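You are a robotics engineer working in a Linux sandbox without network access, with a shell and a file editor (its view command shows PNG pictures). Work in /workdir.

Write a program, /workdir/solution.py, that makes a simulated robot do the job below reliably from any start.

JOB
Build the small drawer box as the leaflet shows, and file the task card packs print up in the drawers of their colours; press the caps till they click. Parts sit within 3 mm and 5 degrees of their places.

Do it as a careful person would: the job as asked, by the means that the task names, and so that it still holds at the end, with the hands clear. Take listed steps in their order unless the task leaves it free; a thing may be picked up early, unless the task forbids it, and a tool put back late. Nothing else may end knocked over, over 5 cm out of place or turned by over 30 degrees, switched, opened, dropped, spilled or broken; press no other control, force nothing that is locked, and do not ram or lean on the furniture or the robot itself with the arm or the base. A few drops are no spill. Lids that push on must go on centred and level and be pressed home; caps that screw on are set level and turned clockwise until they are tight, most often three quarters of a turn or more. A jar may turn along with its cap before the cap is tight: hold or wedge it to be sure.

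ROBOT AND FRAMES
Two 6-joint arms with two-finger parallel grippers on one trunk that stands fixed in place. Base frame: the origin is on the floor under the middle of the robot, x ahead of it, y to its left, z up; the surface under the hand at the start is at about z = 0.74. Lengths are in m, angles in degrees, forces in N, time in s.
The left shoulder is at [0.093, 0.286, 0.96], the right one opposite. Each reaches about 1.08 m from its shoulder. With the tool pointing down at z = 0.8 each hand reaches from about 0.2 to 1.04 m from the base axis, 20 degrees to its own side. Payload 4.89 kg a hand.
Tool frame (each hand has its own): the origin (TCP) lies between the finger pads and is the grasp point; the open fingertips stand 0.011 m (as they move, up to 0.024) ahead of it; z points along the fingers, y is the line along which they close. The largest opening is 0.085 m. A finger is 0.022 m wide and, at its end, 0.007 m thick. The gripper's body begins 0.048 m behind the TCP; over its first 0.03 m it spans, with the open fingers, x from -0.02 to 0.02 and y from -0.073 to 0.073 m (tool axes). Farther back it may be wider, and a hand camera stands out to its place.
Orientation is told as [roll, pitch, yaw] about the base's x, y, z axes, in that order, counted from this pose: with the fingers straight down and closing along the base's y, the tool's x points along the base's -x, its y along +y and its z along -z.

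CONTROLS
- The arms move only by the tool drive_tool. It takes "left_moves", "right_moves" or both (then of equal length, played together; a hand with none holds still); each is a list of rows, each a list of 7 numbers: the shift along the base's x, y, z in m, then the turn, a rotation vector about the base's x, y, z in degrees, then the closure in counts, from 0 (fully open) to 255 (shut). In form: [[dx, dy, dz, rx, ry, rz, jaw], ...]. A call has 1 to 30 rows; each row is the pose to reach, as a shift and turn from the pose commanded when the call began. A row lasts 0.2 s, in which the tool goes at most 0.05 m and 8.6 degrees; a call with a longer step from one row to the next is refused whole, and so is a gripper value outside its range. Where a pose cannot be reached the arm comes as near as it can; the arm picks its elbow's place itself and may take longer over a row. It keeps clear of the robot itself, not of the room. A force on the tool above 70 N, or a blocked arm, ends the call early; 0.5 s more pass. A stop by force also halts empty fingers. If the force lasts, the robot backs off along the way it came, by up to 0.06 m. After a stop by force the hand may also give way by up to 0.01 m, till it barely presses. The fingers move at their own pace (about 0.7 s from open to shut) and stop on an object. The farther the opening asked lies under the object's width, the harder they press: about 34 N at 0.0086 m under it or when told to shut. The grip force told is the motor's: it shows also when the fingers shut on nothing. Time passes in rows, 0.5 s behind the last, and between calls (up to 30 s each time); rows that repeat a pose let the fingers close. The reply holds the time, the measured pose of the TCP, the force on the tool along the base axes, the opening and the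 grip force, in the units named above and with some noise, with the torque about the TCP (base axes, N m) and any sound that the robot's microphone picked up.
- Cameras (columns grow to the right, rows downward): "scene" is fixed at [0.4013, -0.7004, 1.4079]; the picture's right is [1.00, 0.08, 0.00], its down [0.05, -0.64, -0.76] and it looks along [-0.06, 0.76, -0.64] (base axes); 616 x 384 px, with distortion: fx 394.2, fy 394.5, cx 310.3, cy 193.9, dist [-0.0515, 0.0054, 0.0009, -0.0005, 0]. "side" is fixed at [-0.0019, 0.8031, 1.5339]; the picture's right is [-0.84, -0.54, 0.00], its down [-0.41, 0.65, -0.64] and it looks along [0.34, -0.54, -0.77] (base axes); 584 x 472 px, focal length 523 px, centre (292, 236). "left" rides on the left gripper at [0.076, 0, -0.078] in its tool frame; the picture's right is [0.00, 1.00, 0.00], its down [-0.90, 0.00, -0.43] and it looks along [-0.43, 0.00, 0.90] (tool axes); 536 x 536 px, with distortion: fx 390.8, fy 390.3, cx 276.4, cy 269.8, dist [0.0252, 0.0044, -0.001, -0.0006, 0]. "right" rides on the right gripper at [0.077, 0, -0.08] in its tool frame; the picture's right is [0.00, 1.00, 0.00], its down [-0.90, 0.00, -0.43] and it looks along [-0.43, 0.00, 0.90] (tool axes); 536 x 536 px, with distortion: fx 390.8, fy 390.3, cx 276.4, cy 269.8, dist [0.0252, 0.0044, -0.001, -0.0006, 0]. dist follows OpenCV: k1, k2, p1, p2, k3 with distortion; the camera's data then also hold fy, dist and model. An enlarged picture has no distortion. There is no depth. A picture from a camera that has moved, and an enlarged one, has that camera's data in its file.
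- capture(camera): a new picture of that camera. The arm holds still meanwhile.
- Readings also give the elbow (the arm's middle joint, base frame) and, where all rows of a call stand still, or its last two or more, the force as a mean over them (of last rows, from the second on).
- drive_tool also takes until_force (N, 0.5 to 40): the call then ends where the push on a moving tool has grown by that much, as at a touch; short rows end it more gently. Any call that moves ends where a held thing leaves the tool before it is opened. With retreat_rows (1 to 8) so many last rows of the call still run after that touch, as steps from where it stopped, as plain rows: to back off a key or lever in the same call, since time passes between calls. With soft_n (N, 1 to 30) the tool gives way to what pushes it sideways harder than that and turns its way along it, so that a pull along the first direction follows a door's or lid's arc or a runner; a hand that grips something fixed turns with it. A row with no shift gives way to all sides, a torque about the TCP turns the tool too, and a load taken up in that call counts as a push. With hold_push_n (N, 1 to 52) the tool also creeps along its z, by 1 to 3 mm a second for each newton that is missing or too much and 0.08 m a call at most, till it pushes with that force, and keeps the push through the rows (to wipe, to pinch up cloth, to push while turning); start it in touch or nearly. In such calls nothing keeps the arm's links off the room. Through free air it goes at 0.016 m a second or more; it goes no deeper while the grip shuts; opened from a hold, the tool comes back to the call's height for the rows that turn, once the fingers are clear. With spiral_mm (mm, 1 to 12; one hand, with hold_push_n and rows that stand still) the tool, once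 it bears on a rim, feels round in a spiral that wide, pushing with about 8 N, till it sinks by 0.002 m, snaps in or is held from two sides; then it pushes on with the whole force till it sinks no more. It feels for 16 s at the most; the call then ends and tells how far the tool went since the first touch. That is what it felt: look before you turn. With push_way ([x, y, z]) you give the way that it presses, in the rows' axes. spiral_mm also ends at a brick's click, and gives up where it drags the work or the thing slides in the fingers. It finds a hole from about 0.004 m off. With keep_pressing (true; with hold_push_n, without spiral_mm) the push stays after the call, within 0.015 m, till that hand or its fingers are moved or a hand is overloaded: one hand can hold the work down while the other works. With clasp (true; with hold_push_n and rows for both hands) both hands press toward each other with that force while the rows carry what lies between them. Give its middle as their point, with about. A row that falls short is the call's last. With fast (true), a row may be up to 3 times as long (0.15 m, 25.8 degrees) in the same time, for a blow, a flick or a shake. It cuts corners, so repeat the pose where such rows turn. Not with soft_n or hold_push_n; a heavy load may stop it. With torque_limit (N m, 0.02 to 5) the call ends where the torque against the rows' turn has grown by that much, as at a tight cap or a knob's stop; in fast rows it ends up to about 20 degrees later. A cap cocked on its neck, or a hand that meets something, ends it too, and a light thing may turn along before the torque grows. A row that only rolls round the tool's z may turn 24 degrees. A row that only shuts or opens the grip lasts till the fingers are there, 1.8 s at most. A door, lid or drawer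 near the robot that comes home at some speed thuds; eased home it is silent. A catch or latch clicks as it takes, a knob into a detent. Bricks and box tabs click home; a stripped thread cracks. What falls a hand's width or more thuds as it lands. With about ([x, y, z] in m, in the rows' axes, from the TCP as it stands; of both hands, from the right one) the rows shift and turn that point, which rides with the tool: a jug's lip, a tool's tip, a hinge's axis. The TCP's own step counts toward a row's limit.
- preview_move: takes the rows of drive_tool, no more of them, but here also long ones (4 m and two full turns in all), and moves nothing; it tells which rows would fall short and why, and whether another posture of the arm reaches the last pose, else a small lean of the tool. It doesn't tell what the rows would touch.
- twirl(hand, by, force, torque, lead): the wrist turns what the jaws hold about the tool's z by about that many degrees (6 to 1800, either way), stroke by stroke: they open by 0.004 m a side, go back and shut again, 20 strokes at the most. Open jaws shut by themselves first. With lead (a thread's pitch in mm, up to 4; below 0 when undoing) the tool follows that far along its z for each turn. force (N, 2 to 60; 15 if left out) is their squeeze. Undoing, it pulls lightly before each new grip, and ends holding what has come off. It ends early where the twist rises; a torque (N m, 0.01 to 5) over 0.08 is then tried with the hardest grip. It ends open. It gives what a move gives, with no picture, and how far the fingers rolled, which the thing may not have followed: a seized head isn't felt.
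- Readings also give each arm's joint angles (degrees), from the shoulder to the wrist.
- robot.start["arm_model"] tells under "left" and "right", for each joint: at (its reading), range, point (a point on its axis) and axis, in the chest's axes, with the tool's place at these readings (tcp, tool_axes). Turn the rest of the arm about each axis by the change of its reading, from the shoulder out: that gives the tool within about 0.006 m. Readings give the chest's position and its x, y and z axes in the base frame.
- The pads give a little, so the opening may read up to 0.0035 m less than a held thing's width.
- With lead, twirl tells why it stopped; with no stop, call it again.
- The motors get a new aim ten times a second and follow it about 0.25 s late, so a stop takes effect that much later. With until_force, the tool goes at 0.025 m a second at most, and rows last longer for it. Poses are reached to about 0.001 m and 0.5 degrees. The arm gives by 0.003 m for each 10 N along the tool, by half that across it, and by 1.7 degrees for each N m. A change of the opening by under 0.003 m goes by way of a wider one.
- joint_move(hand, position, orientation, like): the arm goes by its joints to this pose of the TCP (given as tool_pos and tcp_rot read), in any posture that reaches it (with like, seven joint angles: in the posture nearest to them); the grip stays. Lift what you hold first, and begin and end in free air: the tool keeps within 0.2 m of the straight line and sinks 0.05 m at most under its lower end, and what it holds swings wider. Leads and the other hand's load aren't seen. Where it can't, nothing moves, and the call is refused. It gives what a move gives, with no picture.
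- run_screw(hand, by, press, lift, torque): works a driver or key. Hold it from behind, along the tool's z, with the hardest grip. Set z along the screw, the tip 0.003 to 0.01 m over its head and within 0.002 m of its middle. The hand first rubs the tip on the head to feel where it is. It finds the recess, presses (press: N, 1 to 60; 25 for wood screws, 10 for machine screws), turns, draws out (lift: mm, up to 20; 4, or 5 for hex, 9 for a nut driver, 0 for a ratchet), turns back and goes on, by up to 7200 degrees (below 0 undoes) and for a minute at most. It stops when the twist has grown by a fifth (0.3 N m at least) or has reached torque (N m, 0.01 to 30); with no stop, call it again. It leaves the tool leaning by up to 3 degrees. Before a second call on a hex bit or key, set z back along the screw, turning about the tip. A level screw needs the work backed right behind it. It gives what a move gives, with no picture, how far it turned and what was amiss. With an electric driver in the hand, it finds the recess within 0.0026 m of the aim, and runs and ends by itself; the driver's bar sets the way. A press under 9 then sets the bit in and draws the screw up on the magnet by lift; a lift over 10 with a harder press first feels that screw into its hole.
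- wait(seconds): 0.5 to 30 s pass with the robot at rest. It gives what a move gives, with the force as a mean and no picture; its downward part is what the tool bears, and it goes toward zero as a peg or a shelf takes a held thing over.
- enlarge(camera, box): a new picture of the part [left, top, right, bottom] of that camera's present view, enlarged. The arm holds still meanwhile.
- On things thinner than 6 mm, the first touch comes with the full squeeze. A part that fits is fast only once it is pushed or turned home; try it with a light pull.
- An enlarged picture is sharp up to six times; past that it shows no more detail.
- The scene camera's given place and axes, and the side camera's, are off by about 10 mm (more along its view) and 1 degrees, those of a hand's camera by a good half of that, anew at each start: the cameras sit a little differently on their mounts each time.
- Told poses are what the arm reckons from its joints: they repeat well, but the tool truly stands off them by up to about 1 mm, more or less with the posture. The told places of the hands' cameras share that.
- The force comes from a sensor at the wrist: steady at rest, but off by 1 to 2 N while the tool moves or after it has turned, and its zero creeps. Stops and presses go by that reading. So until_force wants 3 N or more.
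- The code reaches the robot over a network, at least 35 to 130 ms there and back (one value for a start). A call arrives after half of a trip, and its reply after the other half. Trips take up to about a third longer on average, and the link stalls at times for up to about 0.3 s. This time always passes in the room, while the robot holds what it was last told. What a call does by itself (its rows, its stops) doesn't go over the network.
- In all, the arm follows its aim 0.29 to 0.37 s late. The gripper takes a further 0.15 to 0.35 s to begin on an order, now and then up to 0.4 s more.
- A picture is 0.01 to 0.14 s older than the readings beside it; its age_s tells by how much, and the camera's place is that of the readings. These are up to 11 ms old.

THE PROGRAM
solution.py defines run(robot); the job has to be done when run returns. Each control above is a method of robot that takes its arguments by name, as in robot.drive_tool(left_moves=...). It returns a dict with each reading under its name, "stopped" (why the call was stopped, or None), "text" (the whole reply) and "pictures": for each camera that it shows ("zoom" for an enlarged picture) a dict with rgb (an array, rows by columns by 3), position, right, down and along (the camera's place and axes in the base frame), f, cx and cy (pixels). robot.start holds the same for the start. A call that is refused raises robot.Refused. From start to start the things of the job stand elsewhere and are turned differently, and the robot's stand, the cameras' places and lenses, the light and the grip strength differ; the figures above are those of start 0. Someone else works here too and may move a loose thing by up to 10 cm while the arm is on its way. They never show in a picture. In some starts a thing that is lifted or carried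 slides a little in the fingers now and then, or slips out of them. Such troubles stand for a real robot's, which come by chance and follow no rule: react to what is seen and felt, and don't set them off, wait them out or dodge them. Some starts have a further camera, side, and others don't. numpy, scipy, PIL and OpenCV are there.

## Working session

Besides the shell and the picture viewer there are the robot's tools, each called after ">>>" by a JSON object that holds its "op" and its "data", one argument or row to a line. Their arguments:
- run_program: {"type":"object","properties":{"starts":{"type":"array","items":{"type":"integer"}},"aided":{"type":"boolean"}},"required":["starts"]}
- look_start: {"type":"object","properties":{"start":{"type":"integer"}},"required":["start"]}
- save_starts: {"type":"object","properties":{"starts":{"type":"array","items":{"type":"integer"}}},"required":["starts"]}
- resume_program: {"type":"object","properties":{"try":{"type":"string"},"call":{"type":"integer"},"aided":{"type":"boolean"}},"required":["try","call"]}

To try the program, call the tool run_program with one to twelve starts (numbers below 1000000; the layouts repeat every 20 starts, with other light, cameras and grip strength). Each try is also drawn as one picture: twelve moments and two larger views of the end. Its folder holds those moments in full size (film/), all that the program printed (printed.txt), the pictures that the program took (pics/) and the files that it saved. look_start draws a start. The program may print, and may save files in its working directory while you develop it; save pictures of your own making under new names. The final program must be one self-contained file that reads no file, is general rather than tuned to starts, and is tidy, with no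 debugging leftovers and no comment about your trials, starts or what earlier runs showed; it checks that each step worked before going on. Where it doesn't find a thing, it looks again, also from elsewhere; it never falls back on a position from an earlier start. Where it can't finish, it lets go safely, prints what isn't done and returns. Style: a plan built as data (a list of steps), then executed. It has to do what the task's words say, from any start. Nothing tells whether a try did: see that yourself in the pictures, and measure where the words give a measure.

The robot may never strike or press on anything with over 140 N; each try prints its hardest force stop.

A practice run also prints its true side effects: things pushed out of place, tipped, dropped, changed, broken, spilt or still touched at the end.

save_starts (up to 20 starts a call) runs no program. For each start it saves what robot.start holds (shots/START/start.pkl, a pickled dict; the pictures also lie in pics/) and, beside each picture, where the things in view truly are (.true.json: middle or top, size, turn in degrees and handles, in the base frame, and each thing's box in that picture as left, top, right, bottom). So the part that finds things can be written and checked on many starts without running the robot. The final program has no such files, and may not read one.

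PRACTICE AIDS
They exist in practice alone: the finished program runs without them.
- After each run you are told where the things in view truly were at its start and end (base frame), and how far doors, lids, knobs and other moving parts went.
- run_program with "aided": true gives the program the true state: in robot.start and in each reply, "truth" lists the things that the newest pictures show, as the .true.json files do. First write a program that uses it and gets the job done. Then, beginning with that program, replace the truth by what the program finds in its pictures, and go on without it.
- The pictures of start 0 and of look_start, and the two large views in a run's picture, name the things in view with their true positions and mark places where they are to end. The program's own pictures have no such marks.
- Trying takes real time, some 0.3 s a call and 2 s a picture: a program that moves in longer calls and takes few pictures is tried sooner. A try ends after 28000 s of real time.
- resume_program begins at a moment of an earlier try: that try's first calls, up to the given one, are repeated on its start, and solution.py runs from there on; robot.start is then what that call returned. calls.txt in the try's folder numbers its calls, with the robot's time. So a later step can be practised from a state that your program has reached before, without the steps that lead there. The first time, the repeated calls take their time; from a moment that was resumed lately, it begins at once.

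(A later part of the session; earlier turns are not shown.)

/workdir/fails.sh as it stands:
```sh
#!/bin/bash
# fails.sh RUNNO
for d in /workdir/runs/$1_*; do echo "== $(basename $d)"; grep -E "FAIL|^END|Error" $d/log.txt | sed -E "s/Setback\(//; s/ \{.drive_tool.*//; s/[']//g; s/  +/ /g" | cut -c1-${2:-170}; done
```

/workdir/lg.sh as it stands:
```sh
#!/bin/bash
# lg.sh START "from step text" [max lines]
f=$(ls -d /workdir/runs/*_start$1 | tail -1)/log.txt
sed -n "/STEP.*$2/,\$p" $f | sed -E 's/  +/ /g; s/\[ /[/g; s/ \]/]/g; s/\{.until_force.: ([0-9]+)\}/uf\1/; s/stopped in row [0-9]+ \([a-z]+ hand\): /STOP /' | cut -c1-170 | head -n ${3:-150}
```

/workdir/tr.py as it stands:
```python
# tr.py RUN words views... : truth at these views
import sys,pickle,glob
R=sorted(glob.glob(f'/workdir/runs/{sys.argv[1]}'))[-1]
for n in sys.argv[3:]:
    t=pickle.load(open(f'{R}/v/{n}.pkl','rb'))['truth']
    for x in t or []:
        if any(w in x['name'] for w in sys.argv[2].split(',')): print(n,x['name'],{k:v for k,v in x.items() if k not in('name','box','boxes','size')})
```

```bash
cd /workdir; ls -d runs/026*; df -h /workdir | tail -1; ./lg.sh 4 "slide in side panel 1" 75 | grep -v -E "approach [lr]" | cut -c1-140; ./lg.sh 7 "stand the frame" 40 | grep -v -E "approach [lr]" | tail -22 | cut -c1-140
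```

```text
runs/026_start1
runs/026_start13
runs/026_start2
runs/026_start4
runs/026_start5
runs/026_start7
/dev/vda        252G  3.0G   79G   4% /
STEP slide in side panel 1 t=409 cpu=53 call=137
 #140 route r [485.5 -52.4 942.1] F[-2.1 1. -0.7] g85.3 
 fit187 approach id side panel s=0.89 n=337 d=[0.2 -0.8 -0.3 -0.2 -0. 0.] at [485.9 -50.7 745.9] tilt 0
 fit189 stays side v[34] s=0.90 n=341 d=[-0.2 0.2 -0. -0. 0.1 -0.1] at [485.7 -50.9 745.8]
 #146 take r [485.5 -53.2 876.4] F[0.1 0.2 0.] g6.8 
 #147 lift r [485. -52.4 905.9] F[-0.2 0. -1.7] g6.8 
 #149 route r [446. 111.9 1026.1] F[5.8 -3.5 -0.8] g0.0 STOP the held thing left the tool; the commanded pose is now th {'heard': 'thud'} ['
 FAIL slide in side panel 1 : Setback('something slipped out of the right hand') ['fit_panel:1500', 'travel:1039', 'route:1029', 'drive:166'
STEP free the hands t=434 cpu=54 call=149
 #150 release r [446. 111.8 1026.1] F[5.9 -3.7 -0.8] g14.0 
 #151 rise r [446.1 111.3 1091.2] F[5.6 -3.2 -1.] g14.0 
 #152 rise r [446.2 111.3 1091.2] F[5.7 -3.1 -0.8] g85.3 
STEP find what has moved t=438 cpu=54 call=152
 #154 route r [289.7 -850.1 1080.] F[9.2 -4.6 0.] g85.3 
 #156 route l [508.5 192.4 1040.] F[0.3 0. 0.4] g85.3 
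 #159 route l [400.8 129.4 1107.1] F[0.3 0.1 -0.2] g85.3 
 fit190 find_again id side panel s=0.36 n=177 d=[3.2 2.5 0.1 1. -1.1 0.6] at [442.7 148.1 751.8] tilt 2
 #162 route l [411.3 88.3 1065.] F[0.4 0.8 0.6] g85.3 
 #165 route l [568.5 178.7 1040.3] F[1. 1.3 0.8] g85.3 
 #168 route l [372.6 235.1 1039.4] F[2.7 2.5 0.] g85.3 
 fit193 spot id side panel s=0.75 n=1089 d=[-4.3 -4.2 -3.5 -0.2 0.1 176.6] at [454.1 91. 739.5] tilt 0
STEP slide in side panel 1 t=464 cpu=56 call=169
 #172 route l [452.7 92.8 934.7] F[0.6 0.5 -0.1] g85.3 
 fit194 approach id side panel s=0.93 n=360 d=[0.3 -0.1 0.6 -0.1 -0.2 -0.1] at [454.2 90.7 740.] tilt 0
 fit196 stays side v[41] s=0.86 n=293 d=[0.4 -0.3 -0. -0.1 -0. -0.1] at [454.2 90.2 740.]
 #178 take l [453.5 91.6 869.8] F[-0.2 -0.4 0.6] g6.8 
 #179 lift l [453.2 92. 900.1] F[0.2 0.4 -0.8] g6.8 
 #181 route l [439.9 129. 1042.2] F[-1. 0. -0.4] g6.8 
 fit197 measure side v[42] s=0.95 n=165 d=[0.3 -0.2 -0.8 -0.2 0. -0.7] at [440. 126.7 911.]
 fit198 aim frame v[43] s=0.94 n=866 d=[-0.8 -0.5 0.5 0. -0.1 -0.] at [439.7 210.8 740.2]
 #184 fit_panel l [439.5 153.5 1034.7] F[-0.5 -0.8 -0.7] g6.8 
 #185 feel_in l [439. 154.6 1027.5] F[-0.3 0.4 0.1] g6.8 uf10 
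 #186 feel_in l [438.7 154.7 1019.9] F[0.3 0. -0.2] g6.8 uf8 
 #187 feel_in l [439.4 154.8 1014.9] F[0.2 0. -0.7] g6.8 uf8 
 #188 feel_in l [439.5 154.2 1005.9] F[-0.7 -0.1 0.2] g6.8 uf5 
 #189 fit_panel l [439.3 154.2 887.2] F[0.1 -2.6 0.2] g6.8 uf15 
 #190 fit_panel l [439.4 154.1 882.] F[0.3 -0.1 1.5] g6.8 uf6 STOP the force on the tool changed by as much as was asked; the c 
 #191 release l [439.4 154.1 882.1] F[0.1 0.5 1.3] g20.8 
 #192 rise l [438.9 154.3 947.] F[0.5 0.3 -0.7] g20.8 
 #193 rise l [439. 154.3 947.] F[0.4 0. -0.5] g85.3 
 fit199 check_seated side v[44] s=0.88 n=151 d=[-0.4 0.2 1.9 0.2 0.1 0.6] at [439.7 152.7 754.1]
 SEAT slide in side panel 1 [58.3 0.2 13.9 0.2 0.1 0.6]
STEP slide in side panel 2 t=513 cpu=58 call=194
 #197 route l [485.7 27.3 941.1] F[0.2 -0.7 0.6] g85.3 
 fit200 approach id side panel s=0.95 n=367 d=[0.7 0.4 0.7 -0.1 -0. 0.] at [485.1 29.9 746.3] tilt 0
 fit202 stays side v[46] s=0.88 n=345 d=[0.1 -0.1 -0. -0. -0. 0.1] at [485.2 30. 746.2]
 #203 take l [485.2 28.2 876.9] F[0.1 -0.2 0.2] g6.8 
 #204 lift l [485.1 28.1 906.3] F[-0.5 0.4 -1.5] g6.8 
 #206 route l [439.6 291.9 1042.8] F[-1.1 0.5 -0.6] g7.2 
 fit203 measure side v[47] s=0.37 n=78 d=[-2.7 5.5 0.2 3.2 1.5 -0.4] at [433.6 290.9 912.7]
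 FAIL slide in side panel 2 : Setback('the side panel does not sit in the fingers as it should') ['fit_panel:1502', 'check_load:1228']
STEP free the hands t=536 cpu=63 call=207
 #209 route l [485.4 28.3 926.8] F[-0.9 -0.6 -1.3] g7.2 
 #210 put_back l [485.9 27.7 893.3] F[0.4 0.1 1.6] g7.2 uf8 STOP the force on the tool changed by as much as was asked; the 
 #211 release l [485.9 27.7 893.3] F[0.5 0.5 0.1] g20.8 
 #212 rise l [485.4 27.8 958.1] F[-0.1 0.4 -0.1] g20.8 
 #213 rise l [485.3 27.7 958.2] F[0.4 -0.1 -0.3] g85.3 
STEP find what has moved t=556 cpu=63 call=213
 #215 route l [445.4 27.2 1065.4] F[0.4 0.4 -0.2] g85.3 
 #218 route l [607.7 99.5 1039.1] F[1.6 1. 1.1] g85.3 
 #221 route l [479.7 -114.8 1040.6] F[-0.7 -1.7 1.5] g85.3 
 fit204 spot id side panel s=0.11 n=106 d=[0.9 1.6 0.7 0.2 -0.6 -1.6] at [610.3 -129.1 743.7] tilt 1
 fit206 spot id side panel s=0.11 n=84 d=[4.1 -4.4 -1.6 0.1 0.8 -2.2] at [591.6 -111.7 741.4] tilt 1
 #224 route l [431.2 475.2 1104.5] F[0.9 0.1 0.3] g85.3 
 #227 route l [681.2 484.8 1114.8] F[0.5 0.6 1.2] g85.3 
 #230 route l [555.9 311.8 1088.4] F[-0.5 -0.7 0.7] g85.3 
 #87 rise l [469.6 369.1 846.5] F[0.1 -0.6 -0.4] g16.8 
 #88 rise l [469.7 369.1 846.4] F[0.1 -0.6 -0.3] g85.1 
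 fit172 lay_down id drawer s=0.91 n=343 d=[0.3 2.6 -0.7 -0.1 0. 0.3] at [465. 369.2 745.3] tilt 0
 #92 route l [267.7 72.2 877.] F[-2.8 -0.4 -1.9] g85.1 
 #93 route l [267.1 73.9 836.7] F[-2.8 -0.1 -2.3] g85.1 
 fit174 approach id pack s=1.00 n=188 d=[-0.4 0.2 -0.3 -0. 0.4 -0.] at [267.5 72.7 739.] tilt 0
 fit175 stays pack v[25] s=0.98 n=185 d=[-0.1 0.2 -0.5 -0. 0.1 0.1] at [267.5 72.5 739.5]
 #99 take l [267.4 72.4 772.9] F[0.3 0.4 0.2] g39.9 
 #100 lift l [266.9 72.6 802.5] F[0.3 0.3 -1.] g39.9 
 #102 route l [296.1 -64.5 818.] F[1.9 -0.7 -0.3] g0.0 STOP the held thing left the tool; the commanded pose is now the 
 FAIL stand the frame with its front to the robot : Setback('something slipped out of the left hand') ['stand_frame:1485', 'clear_lane:1367'
STEP free the hands t=333 cpu=51 call=102
 #103 release l [295.6 -63.2 818.2] F[0.8 0. 0.2] g14.0 
 #104 rise l [295.3 -63.1 883.4] F[1.1 0.2 -0.3] g14.0 
 #105 rise l [295.4 -63.1 883.3] F[1.1 0.2 -0.1] g85.1 
STEP find what has moved t=338 cpu=51 call=105
 #107 route l [290.8 766.8 1080.6] F[4. -0.4 2.4] g85.1 
 #108 route l [289.5 849.7 1079.4] F[4.6 0.1 2.2] g85.1 
 #110 route r [251.4 -41. 1040.2] F[0.5 -0.8 1.] g85.1 
 #113 route r [294.3 -225.6 1039.3] F[-1.4 0.3 1.6] g85.1 
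 #116 route r [436.9 15.1 1040.5] F[-1.1 0.5 -0.4] g85.1 
 #119 route r [290.5 -850. 1079.6] F[1.2 0.1 0.7] g85.1 
```

```bash
cd /workdir; ./lg.sh 5 "start the green" 135 | grep -v -E "approach [lr]|route|rise|lift" | cut -c1-150
```

```text
STEP start the green drawer on its runners t=557 cpu=67 call=222
 fit221 sweep frame x2 s=0.94 n=1506 d=[0.3 0.5 0.2 0. -0. -0.3] at [518.6 95.9 740.]
 fit222 approach id drawer s=0.79 n=235 d=[0.5 -0.7 0.7 -0.3 -0.4 0.1] at [475.2 279.6 745.9] tilt 0
 agree 1.00
 fit224 stays drawer v[55] s=0.82 n=114 d=[0.1 0.2 -0.7 0.5 0.4 -0.] at [475. 279.8 745.3]
 #241 take l [517.4 262.2 778.3] F[0.4 0. -0.1] g2.6 
 fit225 measure drawer v[56] s=1.00 n=63 d=[0.6 0.1 0.1 0.2 -0.4 0.2] at [396.6 96.8 764.2]
 #247 start_drawer l [378.8 119.7 793.7] F[3.7 -1.8 5.] g2.6 
 #248 start_drawer l [418.7 114.7 784.8] F[-0.2 0.2 -1.] g2.6 uf14 
 fit226 stays frame v[57] s=0.80 n=67 d=[-0.3 0.6 -0.4 0.8 -0.2 0.] at [519.1 96.2 739.6]
 #250 release l [418.7 114.7 784.8] F[-0.3 0.4 -0.4] g16.8 
 fit352 sweep frame x126 s=0.74 n=940 d=[-0.5 -0.8 0.4 -0.1 -0. 0.] at [517.7 96.5 740.4]
 agree 0.38
 FAIL start the green drawer on its runners : Setback('the frame is not where it was') ['start_drawer:1554', 'measure_frame:1373', 'lose:1213']
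STEP find what has moved t=701 cpu=124 call=258
 fit354 sweep frame x2 s=0.82 n=1863 d=[0.1 -0.7 0.1 -0.1 -0.1 -0.] at [517.8 95.9 740.1]
 fit355 find_again id drawer s=0.90 n=597 d=[0.8 0.6 -1.2 0.2 0.1 -0.1] at [460.4 95.7 751.] tilt 0
STEP file green pack 1 t=748 cpu=127 call=273
 fit357 approach id pack s=0.94 n=176 d=[0.1 0.4 -1.2 0.5 1.1 -0.6] at [287.7 45.6 739.4] tilt 0
 fit358 stays pack v[66] s=0.97 n=182 d=[-0.4 -0.2 -0.3 0.4 0.2 0.] at [287.9 46. 739.7]
 #282 take l [262.7 65.7 772.5] F[-0.3 0.5 -0.2] g39.9 
 fit359 measure pack v[67] s=1.00 n=148 d=[-0. -0.2 -0.1 -0.1 -0.2 0.2] at [424.7 70.5 802.1]
 fit360 file_pack drawer v[67] s=0.75 n=126 d=[0.1 1.1 1.6 1.6 -1.3 -1.] at [461.5 95.5 752.6]
 #288 file_pack l [438. 72. 839.1] F[-0.9 1. -1.5] g39.9 
 #289 file_pack l [436.6 72.6 832.9] F[0.5 -0.3 -0.2] g39.9 uf6 
 #290 file_pack l [437.7 71.4 805.8] F[-0.2 0. 0.1] g39.9 uf4 
 #291 release l [437.6 71.5 805.8] F[0.2 0.1 0.5] g48.8 
 fit361 file_pack drawer v[68] s=0.83 n=306 d=[-0.7 -0.3 -1.5 -0.8 1.2 0.9] at [461.2 96.2 751.]
 fit362 check_seated pack v[68] s=0.99 n=156 d=[-0.2 -0.5 0.6 -0.9 -0.1 -2.4] at [460.3 70.9 755.6]
 SEAT file green pack 1 [25.3 -0.5 4.6 -0.9 -0.1 -2.4]
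STEP file green pack 2 t=790 cpu=128 call=294
 fit363 approach id pack s=1.00 n=188 d=[0.7 -0.1 -1.1 -0.9 -1.3 -0.1] at [436.6 -179.8 745.4] tilt 0
 fit364 stays pack v[70] s=0.99 n=187 d=[-0.1 0.3 -0.3 0.3 -0.3 -0.1] at [436.9 -180. 745.7]
 #305 take r [419.5 -152.7 779.4] F[-0.2 -0.2 -0.3] g39.9 
 fit365 measure pack v[71] s=1.00 n=146 d=[0. 0.2 -0.5 0. -0.2 0.1] at [426.1 122.8 800.8]
 fit366 file_pack drawer v[71] s=0.79 n=130 d=[-0.7 0.5 1.6 0.9 0.6 0.5] at [461.7 96.9 752.6]
 #310 file_pack r [439.3 122. 840.2] F[-0.2 0.2 -2.8] g39.9 
 #311 file_pack r [439.3 121.9 832.9] F[0.5 0.1 -0.5] g39.9 uf6 
 #312 file_pack r [438.7 122. 806.2] F[0.2 -0.2 -0.3] g39.9 uf4 
 #313 release r [438.7 121.9 806.2] F[0. -0.1 0.4] g48.8 
 fit367 file_pack drawer v[72] s=0.87 n=314 d=[0.4 0.2 -1.1 -0.8 -0.7 -0.4] at [461.9 96.4 751.6]
 fit368 check_seated pack v[72] s=0.97 n=154 d=[-0.5 -0.6 0.6 -1. 0.1 0.1] at [461.5 122.4 756.]
 SEAT file green pack 2 [-26. -0.6 4.6 -1. 0.1 0.1]
STEP shut the green drawer t=830 cpu=129 call=316
 fit370 sweep frame x2 s=0.95 n=1378 d=[-0.2 1. -0.7 0.2 0.1 0.1] at [518.8 96.1 739.5]
 #329 shut_drawer l [382.3 97.4 822.6] F[2.7 -1.4 4.] g36.0 
 #330 shut_drawer l [385.2 97.9 781.8] F[2.9 -1.1 4.2] g36.0 
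 #331 shut_drawer l [440.1 96.5 782.1] F[0. 0.1 -0.4] g36.0 uf5 STOP the force on the tool changed by as much as was asked; the 
 #332 shut_drawer l [427.4 97.5 782.3] F[0.3 -0.4 -0.4] g36.0 
 fit371 shut_drawer drawer v[75] s=0.75 n=161 d=[0.6 3.1 0.8 2.3 -0.3 -0.2] at [507.2 95.7 752.8]
 #334 shut_drawer l [442.5 96.4 781.4] F[-0.2 0.1 -0.8] g36.0 uf5 STOP the force on the tool changed by as much as was asked; the c 
 #335 shut_drawer l [430.5 97.9 782.4] F[-0.1 0.4 0.] g36.0 
 fit372 shut_drawer drawer v[76] s=0.77 n=166 d=[0.2 2.4 0.5 1.7 -0.3 -0.2] at [508.9 96. 752.5]
 #337 shut_drawer l [444.3 96.3 782.6] F[-0.3 0.1 0.1] g36.0 uf5 STOP the force on the tool changed by as much as was asked; the c 
 #338 shut_drawer l [432.4 97.7 781.5] F[0.4 -0.2 0.2] g36.0 
 fit373 shut_drawer drawer v[77] s=0.70 n=149 d=[0.1 3. 0.6 1.8 -0.1 0.2] at [511.3 96. 752.6]
 #340 shut_drawer l [417.1 96.8 781.9] F[0.1 -0.8 0.1] g36.0 
 fit374 check_seated frame v[79, 80, 78] s=0.83 n=1655 d=[-0.7 7.2 -0. 0.3 0.1 0.2] at [525.8 96.8 740.]
 fit375 check_seated drawer v[78, 80, 79] s=0.66 n=525 d=[0.4 -11.3 -0.6 1.7 1.8 0.4] at [514.5 96.5 751.4]
 FAIL shut the green drawer : Setback('the green drawer is not to be seen in its place') ['shut_drawer:1623', 'check_seated:1425', 'lose:1213']
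STEP find what has moved t=894 cpu=133 call=352
 fit376 find_again id drawer s=0.24 n=151 d=[0.8 3.7 0.6 -1.1 0. 0.3] at [471.4 96.3 752.3] tilt 1
 fit1823 sweep drawer x1446 s=0.76 n=571 d=[0.8 -14.9 -0.1 0.2 1.1 0.2] at [510.8 96.1 751.8]
 agree 0.74
STEP start the green drawer on its runners t=1724 cpu=521 call=367
 fit1825 sweep frame x2 s=0.95 n=1325 d=[0.7 -0.3 -0.2 -0.3 -0.1 0.1] at [525.6 96. 739.8]
 fit1826 approach id drawer s=0.69 n=107 d=[2.2 -0.4 -0.8 -0. 0.3 -0.2] at [510.5 93.9 751.] tilt 2
 agree 0.77
 FAIL start the green drawer on its runners : Setback('the green drawer is not where it was seen') ['start_drawer:1537', 'fetch:1355', 'take:1200', 'l
STEP find what has moved t=1764 cpu=523 call=383
```

```bash
cd /workdir; for s in 1 13 2; do ls -la --time-style=full-iso runs/026_start$s | cut -c24-; tail -3 runs/026_start$s/log.txt | cut -c1-200; done; ./fails.sh 026 110 | head -40; grep -h SEAT runs/026_start{1,13,2}/log.txt; free -m
```

```text
nt  4096 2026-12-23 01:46:25.753645460 +0000 .
nt  4096 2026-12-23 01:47:06.237643642 +0000 ..
nt 20480 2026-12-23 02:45:31.641486218 +0000 .link
nt 23718 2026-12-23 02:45:31.169486239 +0000 log.txt
nt  4096 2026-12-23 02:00:08.402237252 +0000 pics
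nt   204 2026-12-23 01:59:17.633610795 +0000 printed.txt
nt 88366 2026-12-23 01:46:23.681924056 +0000 solution.py
nt 12288 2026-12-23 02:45:31.097486242 +0000 v
    #316 route l [ 585.6   65.7 1041.8] F[ 2.4  1.7 -2. ] g85.1    
  fit1660 sweep frame x1446 s=0.76 n=1811 d=[ 2.  21.1  0.2 -0.   0.1 -6.2] at [490.2  -2.7 740.2]
    agree 0.87

nt  4096 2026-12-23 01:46:25.741645460 +0000 .
nt  4096 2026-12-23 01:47:06.237643642 +0000 ..
nt 20480 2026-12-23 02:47:00.229482239 +0000 .link
nt 23971 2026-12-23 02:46:59.973482251 +0000 log.txt
nt  4096 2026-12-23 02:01:01.858186540 +0000 pics
nt   348 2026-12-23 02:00:27.177607672 +0000 printed.txt
nt 88366 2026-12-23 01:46:23.787027206 +0000 solution.py
nt 12288 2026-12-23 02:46:59.905482254 +0000 v
    #363 route l [ 611.7  206.2 1039.6] F[ 0.9  0.6 -0.7] g85.2    
  fit1675 sweep frame x1446 s=0.70 n=1721 d=[16.9 21.2 -0.  -0.  -0.3 -9.6] at [506.4 126.9 740. ]
    agree 0.91

nt  4096 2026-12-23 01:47:08.101643558 +0000 .
nt  4096 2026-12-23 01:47:06.237643642 +0000 ..
nt 20480 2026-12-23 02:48:23.238884905 +0000 .link
nt 27033 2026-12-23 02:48:23.197478513 +0000 log.txt
nt 12288 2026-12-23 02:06:18.872203573 +0000 pics
nt   173 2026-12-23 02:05:40.737593591 +0000 printed.txt
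nt 88366 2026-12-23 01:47:06.244260087 +0000 solution.py
nt 12288 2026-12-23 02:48:23.157478515 +0000 v
    #399 route l [ 435.6  129.5 1146.4] F[0.5 0.9 0.6] g85.1    
  fit1967 sweep frame x1446 s=0.80 n=1855 d=[-0.2  0.4 -0.2  0.1 -0.1 -0.2] at [489.2  99.4 739.8]
    agree 0.28
== 026_start1
 FAIL start the green drawer on its runners : something slipped out of the left hand) [start_drawer:1539, trav
 FAIL start the green drawer on its runners : the frame has caught the green drawer at its opening) [start_dra
== 026_start13
 FAIL slide in the back panel : the back panel is not to be seen in its place) [fit_panel:1512, leave_seated:1
 FAIL find what has moved : the back panel is not to be seen) [find_strays:1477, find_again:1133]
 FAIL slide in side panel 1 : something slipped out of the right hand) [fit_panel:1500, travel:1039, route:102
 FAIL start the green drawer on its runners : the frame has caught the green drawer at its opening) [start_dra
== 026_start2
 FAIL start the green drawer on its runners : the frame is not where it was) [start_drawer:1554, measure_frame
 FAIL start the yellow drawer on its runners : the frame is not where it was) [start_drawer:1554, measure_fram
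== 026_start4
 FAIL slide in side panel 1 : something slipped out of the right hand) [fit_panel:1500, travel:1039, route:102
 FAIL slide in side panel 2 : the side panel does not sit in the fingers as it should) [fit_panel:1502, check_
 FAIL find what has moved : the side panel is not to be seen) [find_strays:1477, find_again:1133]
 FAIL find what has moved : the side panel is not to be seen) [find_strays:1477, find_again:1133]
 FAIL find what has moved : the side panel is not to be seen) [find_strays:1477, find_again:1133]
 FAIL find what has moved : the side panel is not to be seen) [find_strays:1477, find_again:1133]
 FAIL find what has moved : the side panel is not to be seen) [find_strays:1477, find_again:1133]
 FAIL find what has moved : the side panel is not to be seen) [find_strays:1477, find_again:1133]
END t=1180 cpu=104 pics=150 {preview_move: (170, 121), drive_tool: (227, 707), capture: (126, 160), enlarge: (
== 026_start5
 FAIL stand the frame with its front to the robot : the frame is not where it was seen) [stand_frame:1486, fet
 FAIL start the green drawer on its runners : the frame is not where it was) [start_drawer:1554, measure_frame
 FAIL shut the green drawer : the green drawer is not to be seen in its place) [shut_drawer:1623, check_seated
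 FAIL start the green drawer on its runners : the green drawer is not where it was seen) [start_drawer:1537, f
 FAIL start the green drawer on its runners : the green drawer is not where it was seen) [start_drawer:1537, f
 FAIL start the green drawer on its runners : the green drawer is not where it was seen) [start_drawer:1537, f
 FAIL start the green drawer on its runners : the green drawer is not where it was seen) [start_drawer:1537, f
 FAIL start the green drawer on its runners : the green drawer is not where it was seen) [start_drawer:1537, f
END t=3681 cpu=1315 pics=126 {preview_move: (142, 178), drive_tool: (266, 718), capture: (51, 68), enlarge: (7
== 026_start7
 FAIL stand the frame with its front to the robot : something slipped out of the left hand) [stand_frame:1485,
 FAIL find what has moved : the blue pack is not to be seen) [find_strays:1477, find_again:1133]
 FAIL find what has moved : the blue pack is not to be seen) [find_strays:1477, find_again:1133]
 FAIL find what has moved : the blue pack is not to be seen) [find_strays:1477, find_again:1133]
 FAIL find what has moved : the blue pack is not to be seen) [find_strays:1477, find_again:1133]
 FAIL find what has moved : the blue pack is not to be seen) [find_strays:1477, find_again:1133]
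 FAIL find what has moved : the blue pack is not to be seen) [find_strays:1477, find_again:1133]
END t=893 cpu=69 pics=126 {preview_move: (149, 103), drive_tool: (163, 519), capture: (112, 145), enlarge: (14
  SEAT slide in the back panel [-0.5 47.5 10.7 -0.   0.4  0.6]
  SEAT slide in side panel 1 [58.4  0.5 13.   0.5  0.   0.2]
  SEAT slide in side panel 2 [-58.3  -0.2  13.5   0.2  -0.2 179.8]
  SEAT slide in side panel 1 [58.7  1.3 14.5  1.   0.1 -0.6]
  SEAT slide in side panel 2 [-58.4   0.2  12.7  -0.1  -0.  180. ]
  SEAT slide in the back panel [ -0.   47.4  11.8   0.   -0.1 179.9]
  SEAT slide in side panel 1 [58.9  2.8 13.4  1.6 -0.3  0.1]
  SEAT slide in side panel 2 [-58.2  -0.2  12.9  -0.1   0.3 180. ]
  SEAT file green pack 1 [25.3  1.1  4.7 -0.2 -0.1  0.3]
  SEAT file green pack 2 [-25.4   2.2   4.5  -0.3  -0.   -0.8]
  SEAT shut the green drawer [ 0.3 -0.1 11.8  0.3  0.1 -0. ]
               total        used        free      shared  buff/cache   available
Mem:            3984         356        3619          13         241        3628
Swap:              0           0           0
```

```bash
cd /workdir; ./lg.sh 1 "start the green" 75 | grep -v -E "approach [lr]|rise" | cut -c1-130 | awk '!(/route/ && /g85/)'; echo; ./lg.sh 13 "slide in the back" 260 | grep -v -E "approach [lr]|rise|feel_in" | cut -c1-130 | awk '!(/route/ && /g8[45]/)'; grep -h "left the tool" runs/026*/log.txt | cut -c1-150
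```

```text
STEP start the green drawer on its runners t=532 cpu=63 call=199
 fit191 approach id pack s=0.98 n=185 d=[1.4 0.8 2.4 1. -2.1 0.4] at [261.2 34.2 739.6] tilt 0
 fit192 stays pack v[41] s=0.93 n=175 d=[0.4 -0.3 -0.3 0.1 -0.1 0.1] at [261.5 33.7 739.7]
 #211 take l [260.7 34.4 772.6] F[-0.2 0.4 0.3] g40.0 
 #212 lift l [260.8 34.4 802.5] F[0.1 0.9 -0.6] g40.0 
 #214 route l [240. 14.7 801.8] F[0.3 0.2 -0.6] g40.0 
 fit193 measure pack v[42] s=1.00 n=151 d=[-0.1 -0.4 -0.3 -0. 0.2 -0.1] at [240.1 14.3 768.9]
 #216 lay_down l [239.9 15.9 787.8] F[0. 0.2 -0.4] g40.0 
 #217 lay_down l [239.7 15.4 772.5] F[-0.3 0.1 0.6] g40.0 uf5 STOP the force on the tool changed by as much as was asked; the c 
 #218 release l [239.7 15.4 772.6] F[-0.5 0.3 0.1] g54.0 
 fit194 lay_down id pack s=1.00 n=188 d=[-0.1 0.2 -0.5 -0. 0.1 0.1] at [239.8 15.3 739.5] tilt 0
 #223 route l [282.3 724.7 1080.1] F[-0.2 -0.9 -1.2] g84.7 
 #224 route l [290.4 850.3 1079.8] F[-0.6 -0.6 -1.2] g84.7 
 fit196 sweep frame x2 s=0.95 n=1652 d=[-0.1 -0.4 -0.2 -0. 0.1 0.2] at [468.5 -2. 739.9]
 #235 route l [422.8 181.1 841.7] F[0. 0.4 -0.1] g84.7 
 fit197 approach id drawer s=0.96 n=379 d=[0.3 -0. 0.4 0.3 -0.7 0.] at [425. 181.3 745.4] tilt 0
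 fit199 stays drawer v[47] s=0.92 n=254 d=[0.5 0.1 -0.3 0.4 -0. 0.] at [425.2 180.8 745.7]
 #241 take l [423.2 181.4 776.9] F[-0.3 0.3 -0.1] g3.0 
 #242 lift l [422.8 181.7 807.6] F[-0.1 0.1 -0.7] g3.0 
 #244 route l [465.5 265.2 806.7] F[-0.6 0. -0.3] g3.0 
 fit200 measure drawer v[48] s=0.89 n=202 d=[0. 0. 0.2 0.4 -0.2 -0.1] at [467.5 265.3 775.6]
 #246 lay_down l [464.4 265. 791.3] F[0. 0. -0.5] g3.0 
 #247 lay_down l [465.3 264.9 781.1] F[-0.7 -0.6 -0.5] g3.0 uf5 STOP the force on the tool changed by as much as was asked; the c 
 #248 release l [465.4 264.9 781.2] F[-0.1 -0.2 -0.6] g16.6 
 fit201 lay_down id drawer s=0.95 n=374 d=[0.2 -1.4 -0.5 0.2 -0. -0.] at [465.3 265.1 745.5] tilt 0
 fit203 approach id drawer s=0.81 n=278 d=[-0.5 -0. 0.4 -0.3 0.2 -0.1] at [465.3 265.6 745.8] tilt 0
 fit205 stays drawer v[51] s=0.95 n=125 d=[-0.3 0.1 -0.8 0.1 1.3 0.1] at [465.4 265.9 745.2]
 #260 take l [423.2 283.1 778.8] F[-0.2 0. -0.3] g3.0 
 #261 lift l [423.1 283.2 808.6] F[-0.1 0.5 -0.4] g0.0 
 #263 route l [423. 283.2 808.4] F[0. 0.9 -0.3] g0.0 STOP the held thing left the tool; the commanded pose is now the 
 FAIL start the green drawer on its runners : Setback('something slipped out of the left hand') ['start_drawer:1539', 'travel:1039
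STEP free the hands t=662 cpu=70 call=263
 #264 release l [423. 283.2 808.4] F[-0.3 0.9 -0.4] g14.1 
STEP find what has moved t=667 cpu=70 call=266
 fit206 spot id drawer s=0.74 n=837 d=[-0.7 -1.1 2.2 0.1 -0. -0.2] at [462.1 267.1 745.2] tilt 0
STEP start the green drawer on its runners t=683 cpu=71 call=275
 #281 route l [444.8 -16.1 1039.7] F[-0.5 -1.3 -1.9] g84.7 
 fit209 sweep frame x2 s=0.89 n=1392 d=[-1.6 0.7 0.5 0.1 0.2 0.2] at [469.3 -0.5 740.5]
 #285 route l [504.3 284.5 842.9] F[-1.3 -1.1 -1.2] g84.7 
 fit210 approach id drawer s=0.76 n=259 d=[-0.5 -0.6 0.7 0.2 -0.1 0.] at [462.7 266.5 745.9] tilt 0
 agree 0.98
 fit212 stays drawer v[58] s=0.83 n=194 d=[-0.7 -0.1 -0.9 -0.1 0.5 -0.1] at [462.8 265.8 745.1]
 #291 take l [505.4 284.3 778.4] F[0.1 -0.5 0.1] g3.0 
 #292 lift l [504.9 284.6 808.2] F[0.3 -0.2 -1.2] g3.0 
 #294 route l [388.9 58.1 948.4] F[1.6 0.4 -0.5] g3.0 
 #295 route l [304.8 -18.2 796.7] F[2.5 0.4 -0.6] g3.0 

STEP slide in the back panel t=337 cpu=62 call=98
 fit190 sweep frame x2 s=0.96 n=1896 d=[-1.3 0.5 0.4 0.1 0.1 0.1] at [486.5 145.2 740.3]
 fit191 approach id back panel s=1.00 n=210 d=[-0.5 -0.4 0.6 -0.1 0.1 -0.1] at [534.9 -60. 746.5] tilt 1
 fit192 stays back v[29] s=1.00 n=168 d=[-0. 0.2 -0.7 0.1 0.1 0.1] at [534.8 -59.8 745.8]
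 #116 take r [535.3 -63.3 875.1] F[-0.2 0.6 0.] g3.6 
 #117 lift r [535. -63.8 904.4] F[-0.1 0. -0.8] g3.6 
 #119 route r [558. 146. 1040.4] F[-0.4 0. -2.4] g3.6 
 fit193 measure back v[30] s=1.00 n=90 d=[-0.5 0.1 -1.8 0. 0.1 -0.] at [558.4 145.1 910.3]
 fit194 aim frame v[31] s=0.91 n=987 d=[0.2 -0.2 0.3 0. -0. -0.] at [486.3 144.9 740.3]
 #122 fit_panel r [533.4 145.2 1034.6] F[0. -0.1 -2.2] g3.6 
 #127 fit_panel r [533.9 146.3 885.7] F[0. -0.1 -0.3] g3.6 uf15 
 #128 fit_panel r [533.8 145.9 881.1] F[-0.2 0. 0.5] g3.6 uf6 STOP the force on the tool changed by as much as was asked; the 
 #129 release r [533.7 145.8 881.1] F[0. -0.1 0.2] g18.0 
 fit195 check_seated back v[32] s=1.00 n=70 d=[0.1 0. -2.8 0. -0.1 0.3] at [533.7 145.2 749.5]
 fit196 check_seated frame v[34, 33, 35] s=0.86 n=2001 d=[1.7 0.9 0.3 0.2 -0.2 0.] at [487.2 143.3 740.6]
 fit197 check_seated back v[33, 35, 34] s=0.64 n=137 d=[0.2 0.1 -1.7 -0.2 -0.2 -0.1] at [534.5 143.6 751.1]
 FAIL slide in the back panel : Setback('the back panel is not to be seen in its place') ['fit_panel:1512', 'leave_seated:1414', '
STEP find what has moved t=439 cpu=67 call=144
 fit198 find_again id back panel s=0.77 n=163 d=[0.1 1.1 9.3 -0.6 -0.2 -0.2] at [533.5 143.6 762.1] tilt 1
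 fit199 spot id back panel s=0.26 n=128 d=[4.7 -3.2 -0.6 -1.8 -2.4 -0.2] at [525.2 -40.6 742.4] tilt 3
 fit200 spot id back panel s=0.49 n=138 d=[3. 0.2 -2.5 0.3 -0.5 1.] at [549.7 -82.1 740.5] tilt 1
 fit201 spot id back panel s=0.40 n=190 d=[-7.7 -2.2 -0.6 0.7 3.2 1.6] at [496.8 -49.8 742.4] tilt 3
 fit202 spot id back panel s=0.23 n=124 d=[-0.7 -1. 1.1 0.4 0.5 -9.1] at [548.7 -82.8 741.6] tilt 1
 PREVIEW ['right_moves'] 15 right hand would fall short: row 13, 14, 15 (row 13: joint 3 at its end (1 is at the shoulder); short 
 PREVIEW ['right_moves'] 28 right hand would fall short: row 26, 27, 28 (row 26: joint 3 at its end (1 is at the shoulder); short 
 fit203 spot id back panel s=0.47 n=177 d=[-1.9 -10.8 4.1 -5.7 -0.1 -2.6] at [586.4 -510.7 747.1] tilt 6
 fit204 spot id back panel s=0.36 n=181 d=[2.4 0.2 0.8 -0.5 -1.1 2.2] at [586.4 -513.1 747.9] tilt 6
 FAIL find what has moved : Setback('the back panel is not to be seen') ['find_strays:1477', 'find_again:1133']
STEP find what has moved t=537 cpu=72 call=218
 fit205 find_again id back panel s=0.97 n=139 d=[0.3 0.8 -1.5 -0.1 -0.3 -0.1] at [533.9 143.7 751.2] tilt 0
STEP slide in side panel 1 t=550 cpu=73 call=226
 fit206 approach id side panel s=0.94 n=361 d=[-0.2 0. 0.3 -0.1 -0.1 0.2] at [535.2 -100. 746.3] tilt 0
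 fit208 stays side v[61] s=0.93 n=361 d=[0.1 0.1 0. 0.1 -0.1 -0.] at [535.1 -100. 746.3]
 #238 take r [535.3 -102. 876.8] F[0. -0.2 0.] g6.8 
 #239 lift r [535.3 -101.8 906.6] F[0.2 -0.1 -1.1] g6.8 
 #241 route r [529.1 -76.9 936.6] F[0. 0.2 -0.1] g0.0 STOP the held thing left the tool; the commanded pose is now the 
 FAIL slide in side panel 1 : Setback('something slipped out of the right hand') ['fit_panel:1500', 'travel:1039', 'route:1029', '
STEP free the hands t=580 cpu=74 call=241
 #242 release r [529.1 -76.9 936.6] F[0.2 0.1 -0.1] g13.9 
STEP find what has moved t=586 cpu=74 call=244
 fit210 spot id side panel s=0.76 n=807 d=[-9.4 -0.8 3.7 5.6 -0.1 178.1] at [533.2 -99.5 746.7] tilt 4
STEP slide in side panel 1 t=602 cpu=75 call=253
 fit211 approach id side panel s=0.89 n=359 d=[0.8 0.1 0.2 -0. -0.2 -0.4] at [533.1 -98.7 747.] tilt 4
 fit213 stays side v[66] s=0.85 n=286 d=[-0.1 -0.4 -0.4 -0.1 -0.1 0.3] at [533.5 -98.8 746.5]
 #262 take r [532.7 -108.7 877.] F[0. -0.6 0.] g6.8 
 #263 lift r [532.2 -108.8 907.4] F[-0.2 -0.3 -1.1] g6.8 
 #265 route r [491. 49.2 1026.6] F[-0.3 -0.6 -3.3] g6.8 
 #266 route r [486.9 62.3 1043.5] F[-0.3 -0.7 -3.2] g6.8 
 fit214 measure side v[67] s=0.94 n=165 d=[0.3 0.2 -2. 0.4 0. 0.5] at [487.2 59.6 911.2]
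 fit215 aim frame v[68] s=0.86 n=855 d=[-1.1 -0.7 -0.2 -0.2 0. 0.] at [486.4 144.4 740.4]
 #269 fit_panel r [487.9 87.8 1037.2] F[-0.4 -0.4 -3.] g6.8 
 #290 fit_panel r [486.5 88.1 888.7] F[0.3 -0.1 -0.2] g6.8 uf15 
 #291 fit_panel r [486.2 88. 883.4] F[-0.1 -0.3 0.5] g6.8 uf6 STOP the force on the tool changed by as much as was asked; the 
 #292 release r [486.2 88.1 883.4] F[0. -0.1 -0.2] g20.7 
 fit216 check_seated side v[69] s=0.95 n=146 d=[-0. 1.3 2.5 1. 0.1 -0.6] at [488. 86. 754.9]
 SEAT slide in side panel 1 [58.7 1.3 14.5 1. 0.1 -0.6]
STEP slide in side panel 2 t=703 cpu=77 call=295
 fit217 approach id side panel s=0.79 n=321 d=[-1.2 0.9 0.2 0.1 0.2 -0.3] at [534.6 -20.6 746.] tilt 0
 agree 1.00
 fit219 stays side v[71] s=0.74 n=299 d=[0.1 -0.2 -0. 0. -0.2 0.1] at [534.8 -20.5 745.9]
 #307 take l [534.9 -22.4 875.8] F[-1. 0.2 0.4] g6.8 
 #308 lift l [534.6 -21.9 906.] F[-0.9 0.2 -0.6] g6.8 
 #310 route l [486.3 225.5 1042.6] F[-1.1 -0.3 -0.1] g6.8 
 fit220 measure side v[72] s=0.92 n=167 d=[0.3 -0.2 -0.4 0.3 -0.2 -0.1] at [486.5 227.5 911.9]
 fit221 aim frame v[73] s=0.90 n=574 d=[0.6 -1.4 -0.1 -0.1 0. -0.8] at [485.1 144.2 740.3]
 #313 fit_panel l [485.6 201.4 1035.4] F[-1.2 -0.1 -0.6] g6.8 
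 #318 fit_panel l [485.5 201.2 887.] F[-0.2 0.6 -0.3] g6.8 uf15 
 #319 fit_panel l [485.4 201.2 881.9] F[-0.4 0.4 1.1] g6.8 uf6 STOP the force on the tool changed by as much as was asked; the c 
 #320 release l [485.4 201.1 881.9] F[0.5 -0.2 0.2] g20.7 
 fit222 check_seated side v[74] s=0.85 n=148 d=[-0.4 -0.2 0.7 -0. 0.1 -0.] at [486.2 202.5 753.]
 SEAT slide in side panel 2 [-58.4 0.2 12.7 -0.1 -0. 180.]
STEP start the green drawer on its runners t=774 cpu=79 call=323
 fit224 sweep frame x2 s=0.95 n=1276 d=[0.4 -0.1 -0.2 -0. -0.1 0.2] at [485.3 143.8 740.2]
 fit225 approach id drawer s=0.76 n=226 d=[0.2 0.2 0.8 0. 0.5 -0.1] at [491.5 327.7 746.1] tilt 0
 agree 1.00
 fit227 stays drawer v[78] s=0.80 n=118 d=[1.1 0. 0.1 0.2 -0.5 0.] at [491.4 328.8 746.1]
 #339 take l [533.5 310.5 778.6] F[-0.4 -0.3 -0.2] g2.7 
 #340 lift l [533.8 310.5 808.2] F[0.7 -0.2 -0.6] g2.7 
 #342 route l [343.4 175.4 948.7] F[3.8 2.3 -4.] g2.7 
 #343 route l [321. 162. 796.5] F[4.9 3.3 -4.7] g2.7 
 fit228 measure drawer v[79] s=1.00 n=72 d=[1.3 0. -1.1 -0.1 1.2 -0.1] at [363.1 142.9 762.7]
 #345 start_drawer l [345.7 167.5 793.5] F[4.8 3.1 -4.8] g2.7 
 #346 start_drawer l [383.6 161.9 787.2] F[-5.2 0.2 4.] g3.2 uf14 
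 fit229 stays frame v[80] s=0.14 n=14 d=[-1.7 -0.5 -0. -0. -1.4 -1.] at [484.9 145.6 740.]
 #348 start_drawer l [323. 162.7 784.9] F[0.5 0. -0.3] g2.7 
 FAIL start the green drawer on its runners : Setback('the frame has caught the green drawer at its opening') ['start_drawer:1549'
STEP free the hands t=841 cpu=81 call=348
 #350 route l [480.4 251.3 933.] F[-3.5 -2.7 2.4] g2.7 
 #351 route l [533.8 310.9 828.8] F[-4.3 -3.2 3.] g2.7 
 #352 put_back l [533.6 309.8 782.6] F[-0.9 -0.8 -0.6] g2.7 uf8 STOP the force on the tool changed by as much as was asked; the 
 #353 release l [533.7 309.8 782.6] F[-0.9 -0.3 -0.1] g16.8 
STEP find what has moved t=864 cpu=81 call=355
 fit1675 sweep frame x1446 s=0.70 n=1721 d=[16.9 21.2 -0. -0. -0.3 -9.6] at [506.4 126.9 740.]
 agree 0.91
    #263 route l [423.  283.2 808.4] F[ 0.   0.9 -0.3] g0.0  stopped in row 1 (left hand): the held thing left the tool; the commanded pose is now the
    #241 route r [529.1 -76.9 936.6] F[ 0.   0.2 -0.1] g0.0  stopped in row 8 (right hand): the held thing left the tool; the commanded pose is now th
    #149 route r [ 446.   111.9 1026.1] F[ 5.8 -3.5 -0.8] g0.0  stopped in row 30 (right hand): the held thing left the tool; the commanded pose is no
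    #102 route l [296.1 -64.5 818. ] F[ 1.9 -0.7 -0.3] g0.0  stopped in row 9 (left hand): the held thing left the tool; the commanded pose is now the
```

```bash
cd /workdir; python3 tr.py 026_start13 "frame,green card" 78 79 80 | cut -c1-200; ./lg.sh 1 "start the green" 100 | tail -22 | head -9 | cut -c1-140; python3 tr.py 026_start1 "frame,green card" 58 59 60 | cut -c1-200; grep -E "start_drawer|stays frame|sweep|measure drawer|shut_dr" runs/026_start2/log.txt | sed -E 's/  +/ /g' | cut -c1-140; S=400 python3 sf.py 026_start13 v79 v80 v81 v82
```

```text
78 drawer box frame {'centre': [0.486, 0.145, 0.818], 'yaw': -90.0, 'tilt': 0, 'foot_top_z': [0.74, 0.896]}
78 green card drawer {'centre': [0.483, 0.328, 0.76], 'yaw': -89.0, 'tilt': 0, 'foot_top_z': [0.746, 0.774]}
79 drawer box frame {'centre': [0.489, 0.136, 0.818], 'yaw': -88.0, 'tilt': 0, 'foot_top_z': [0.74, 0.896]}
79 green card drawer {'centre': [0.372, 0.144, 0.776], 'yaw': 90.0, 'tilt': 4, 'foot_top_z': [0.758, 0.793]}
80 drawer box frame {'centre': [0.507, 0.129, 0.818], 'yaw': -100.0, 'tilt': 0, 'foot_top_z': [0.74, 0.896]}
80 green card drawer {'centre': [0.435, 0.144, 0.768], 'yaw': 90.0, 'tilt': 3, 'foot_top_z': [0.751, 0.785]}
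 #294 route l [388.9 58.1 948.4] F[1.6 0.4 -0.5] g3.0 
 #295 route l [304.8 -18.2 796.7] F[2.5 0.4 -0.6] g3.0 
 fit213 measure drawer v[59] s=0.77 n=115 d=[-1. -0. -2.1 -0.3 -0.8 -0.1] at [347.4 0.5 762.3]
 #297 start_drawer l [325.6 -13.7 797.5] F[1.8 0.4 -1.] g3.0 
 #298 start_drawer l [368. -19.1 787.5] F[-3.5 1.3 -0.6] g3.3 uf14 
 fit214 stays frame v[60] s=0.11 n=4 d=[3.3 0.7 0.1 -0.1 0.4 2.2] at [469.8 -4. 740.1]
 #300 start_drawer l [305.7 -19.2 788.4] F[0.4 0.3 -0.8] g3.0 
 FAIL start the green drawer on its runners : Setback('the frame has caught the green drawer at its opening') ['start_drawer:1549', 'lose:12
STEP free the hands t=772 cpu=78 call=300
58 drawer box frame {'centre': [0.469, -0.002, 0.818], 'yaw': -90.0, 'tilt': 0, 'foot_top_z': [0.74, 0.896]}
58 green card drawer {'centre': [0.454, 0.265, 0.76], 'yaw': -90.0, 'tilt': 0, 'foot_top_z': [0.746, 0.774]}
59 drawer box frame {'centre': [0.469, -0.002, 0.818], 'yaw': -91.0, 'tilt': 0, 'foot_top_z': [0.74, 0.896]}
59 green card drawer {'centre': [0.356, -0.001, 0.777], 'yaw': 89.0, 'tilt': 3, 'foot_top_z': [0.76, 0.793]}
60 drawer box frame {'centre': [0.49, -0.005, 0.818], 'yaw': -97.0, 'tilt': 0, 'foot_top_z': [0.74, 0.896]}
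60 green card drawer {'centre': [0.419, 0.0, 0.769], 'yaw': 90.0, 'tilt': 2, 'foot_top_z': [0.753, 0.786]}
 fit204 stays frame v[25] s=0.82 n=401 d=[ 0.2 0.6 0.2 0. -0.1 -0. ] at [472.8 88.6 739.3]
 fit209 sweep frame x2 s=0.96 n=1967 d=[ 0.4 -0.3 0.7 0.1 -0.1 -0. ] at [488.4 99. 740. ]
 fit236 sweep frame x2 s=0.96 n=1654 d=[-0.1 0.6 -0.7 0.1 -0. 0.1] at [489. 99.3 739.7]
 fit240 measure drawer v[59] s=0.85 n=120 d=[-0.1 0.3 -1.5 0.3 1. 0. ] at [367.8 99.3 762.3]
 #260 start_drawer l [345.4 85.8 793.4] F[-0.8 0.2 -0.8] g2.9 
 #261 start_drawer l [388.9 81. 785.1] F[-0.2 0.4 -0.4] g2.9 {'until_force': 14} 
 fit241 stays frame v[60] s=0.92 n=12 d=[-0.3 0.2 0.1 -0.2 0. 0.1] at [489.1 99.6 740.1]
 fit367 sweep frame x126 s=0.77 n=861 d=[-0.3 0.3 -0.2 0.1 0.1 -0.1] at [489.2 99.6 739.8]
 FAIL start the green drawer on its runners : Setback('the frame is not where it was') ['start_drawer:1554', 'measure_frame:1373', 'lose:121
 fit369 sweep frame x2 s=0.82 n=1982 d=[-0.3 0. -0.3 0. 0. -0.1] at [489. 99.6 739.7]
 fit385 sweep frame x2 s=0.93 n=1605 d=[-0.2 -0.5 0.5 -0.1 0.1 0. ] at [488.5 99.8 740.2]
 #343 shut_drawer l [349.5 100. 822.2] F[ 0.4 1. -0.7] g35.6 
 #344 shut_drawer l [353. 99.5 782.5] F[ 0.8 0.7 -0.7] g35.6 
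 #345 shut_drawer l [424.4 99.6 781.6] F[-0.4 -0.4 0.5] g35.6 {'until_force': 5} 
 #346 shut_drawer l [412.3 100.1 782.6] F[ 0.1 -0.3 -0.2] g35.6 
 fit386 shut_drawer drawer v[78] s=0.92 n=208 d=[ 0.4 0.6 -1. 0.4 2.1 -0.1] at [488.7 99.2 751. ]
 #348 shut_drawer l [394.7 100.1 781.9] F[ 0.2 -0.1 -0.3] g35.6 
 fit390 sweep frame x2 s=0.95 n=1596 d=[-0.2 -0.6 0.4 -0.1 0.1 0. ] at [488.8 99.1 740. ]
 fit394 measure drawer v[86] s=0.78 n=134 d=[ 0.5 -0.2 -1.5 -0.3 -0.4 -0. ] at [366.9 98.2 795.1]
 #380 start_drawer l [340. 81.8 810.5] F[ 0.9 -0.3 -0.8] g2.9 
 #381 start_drawer l [388.9 77. 817.3] F[-0.4 -0.1 -0.4] g2.9 {'until_force': 14} 
 fit395 stays frame v[87] s=1.00 n=66 d=[-0.1 1.1 -0.1 1.4 0. -0.2] at [489.9 99.2 739.9]
 fit521 sweep frame x126 s=0.77 n=1096 d=[-0.3 0.1 -0.3 -0. -0. -0.1] at [488.9 99.5 739.7]
 FAIL start the yellow drawer on its runners : Setback('the frame is not where it was') ['start_drawer:1554', 'measure_frame:1373', 'lose:12
 fit1967 sweep frame x1446 s=0.80 n=1855 d=[-0.2 0.4 -0.2 0.1 -0.1 -0.2] at [489.2 99.4 739.8]
```

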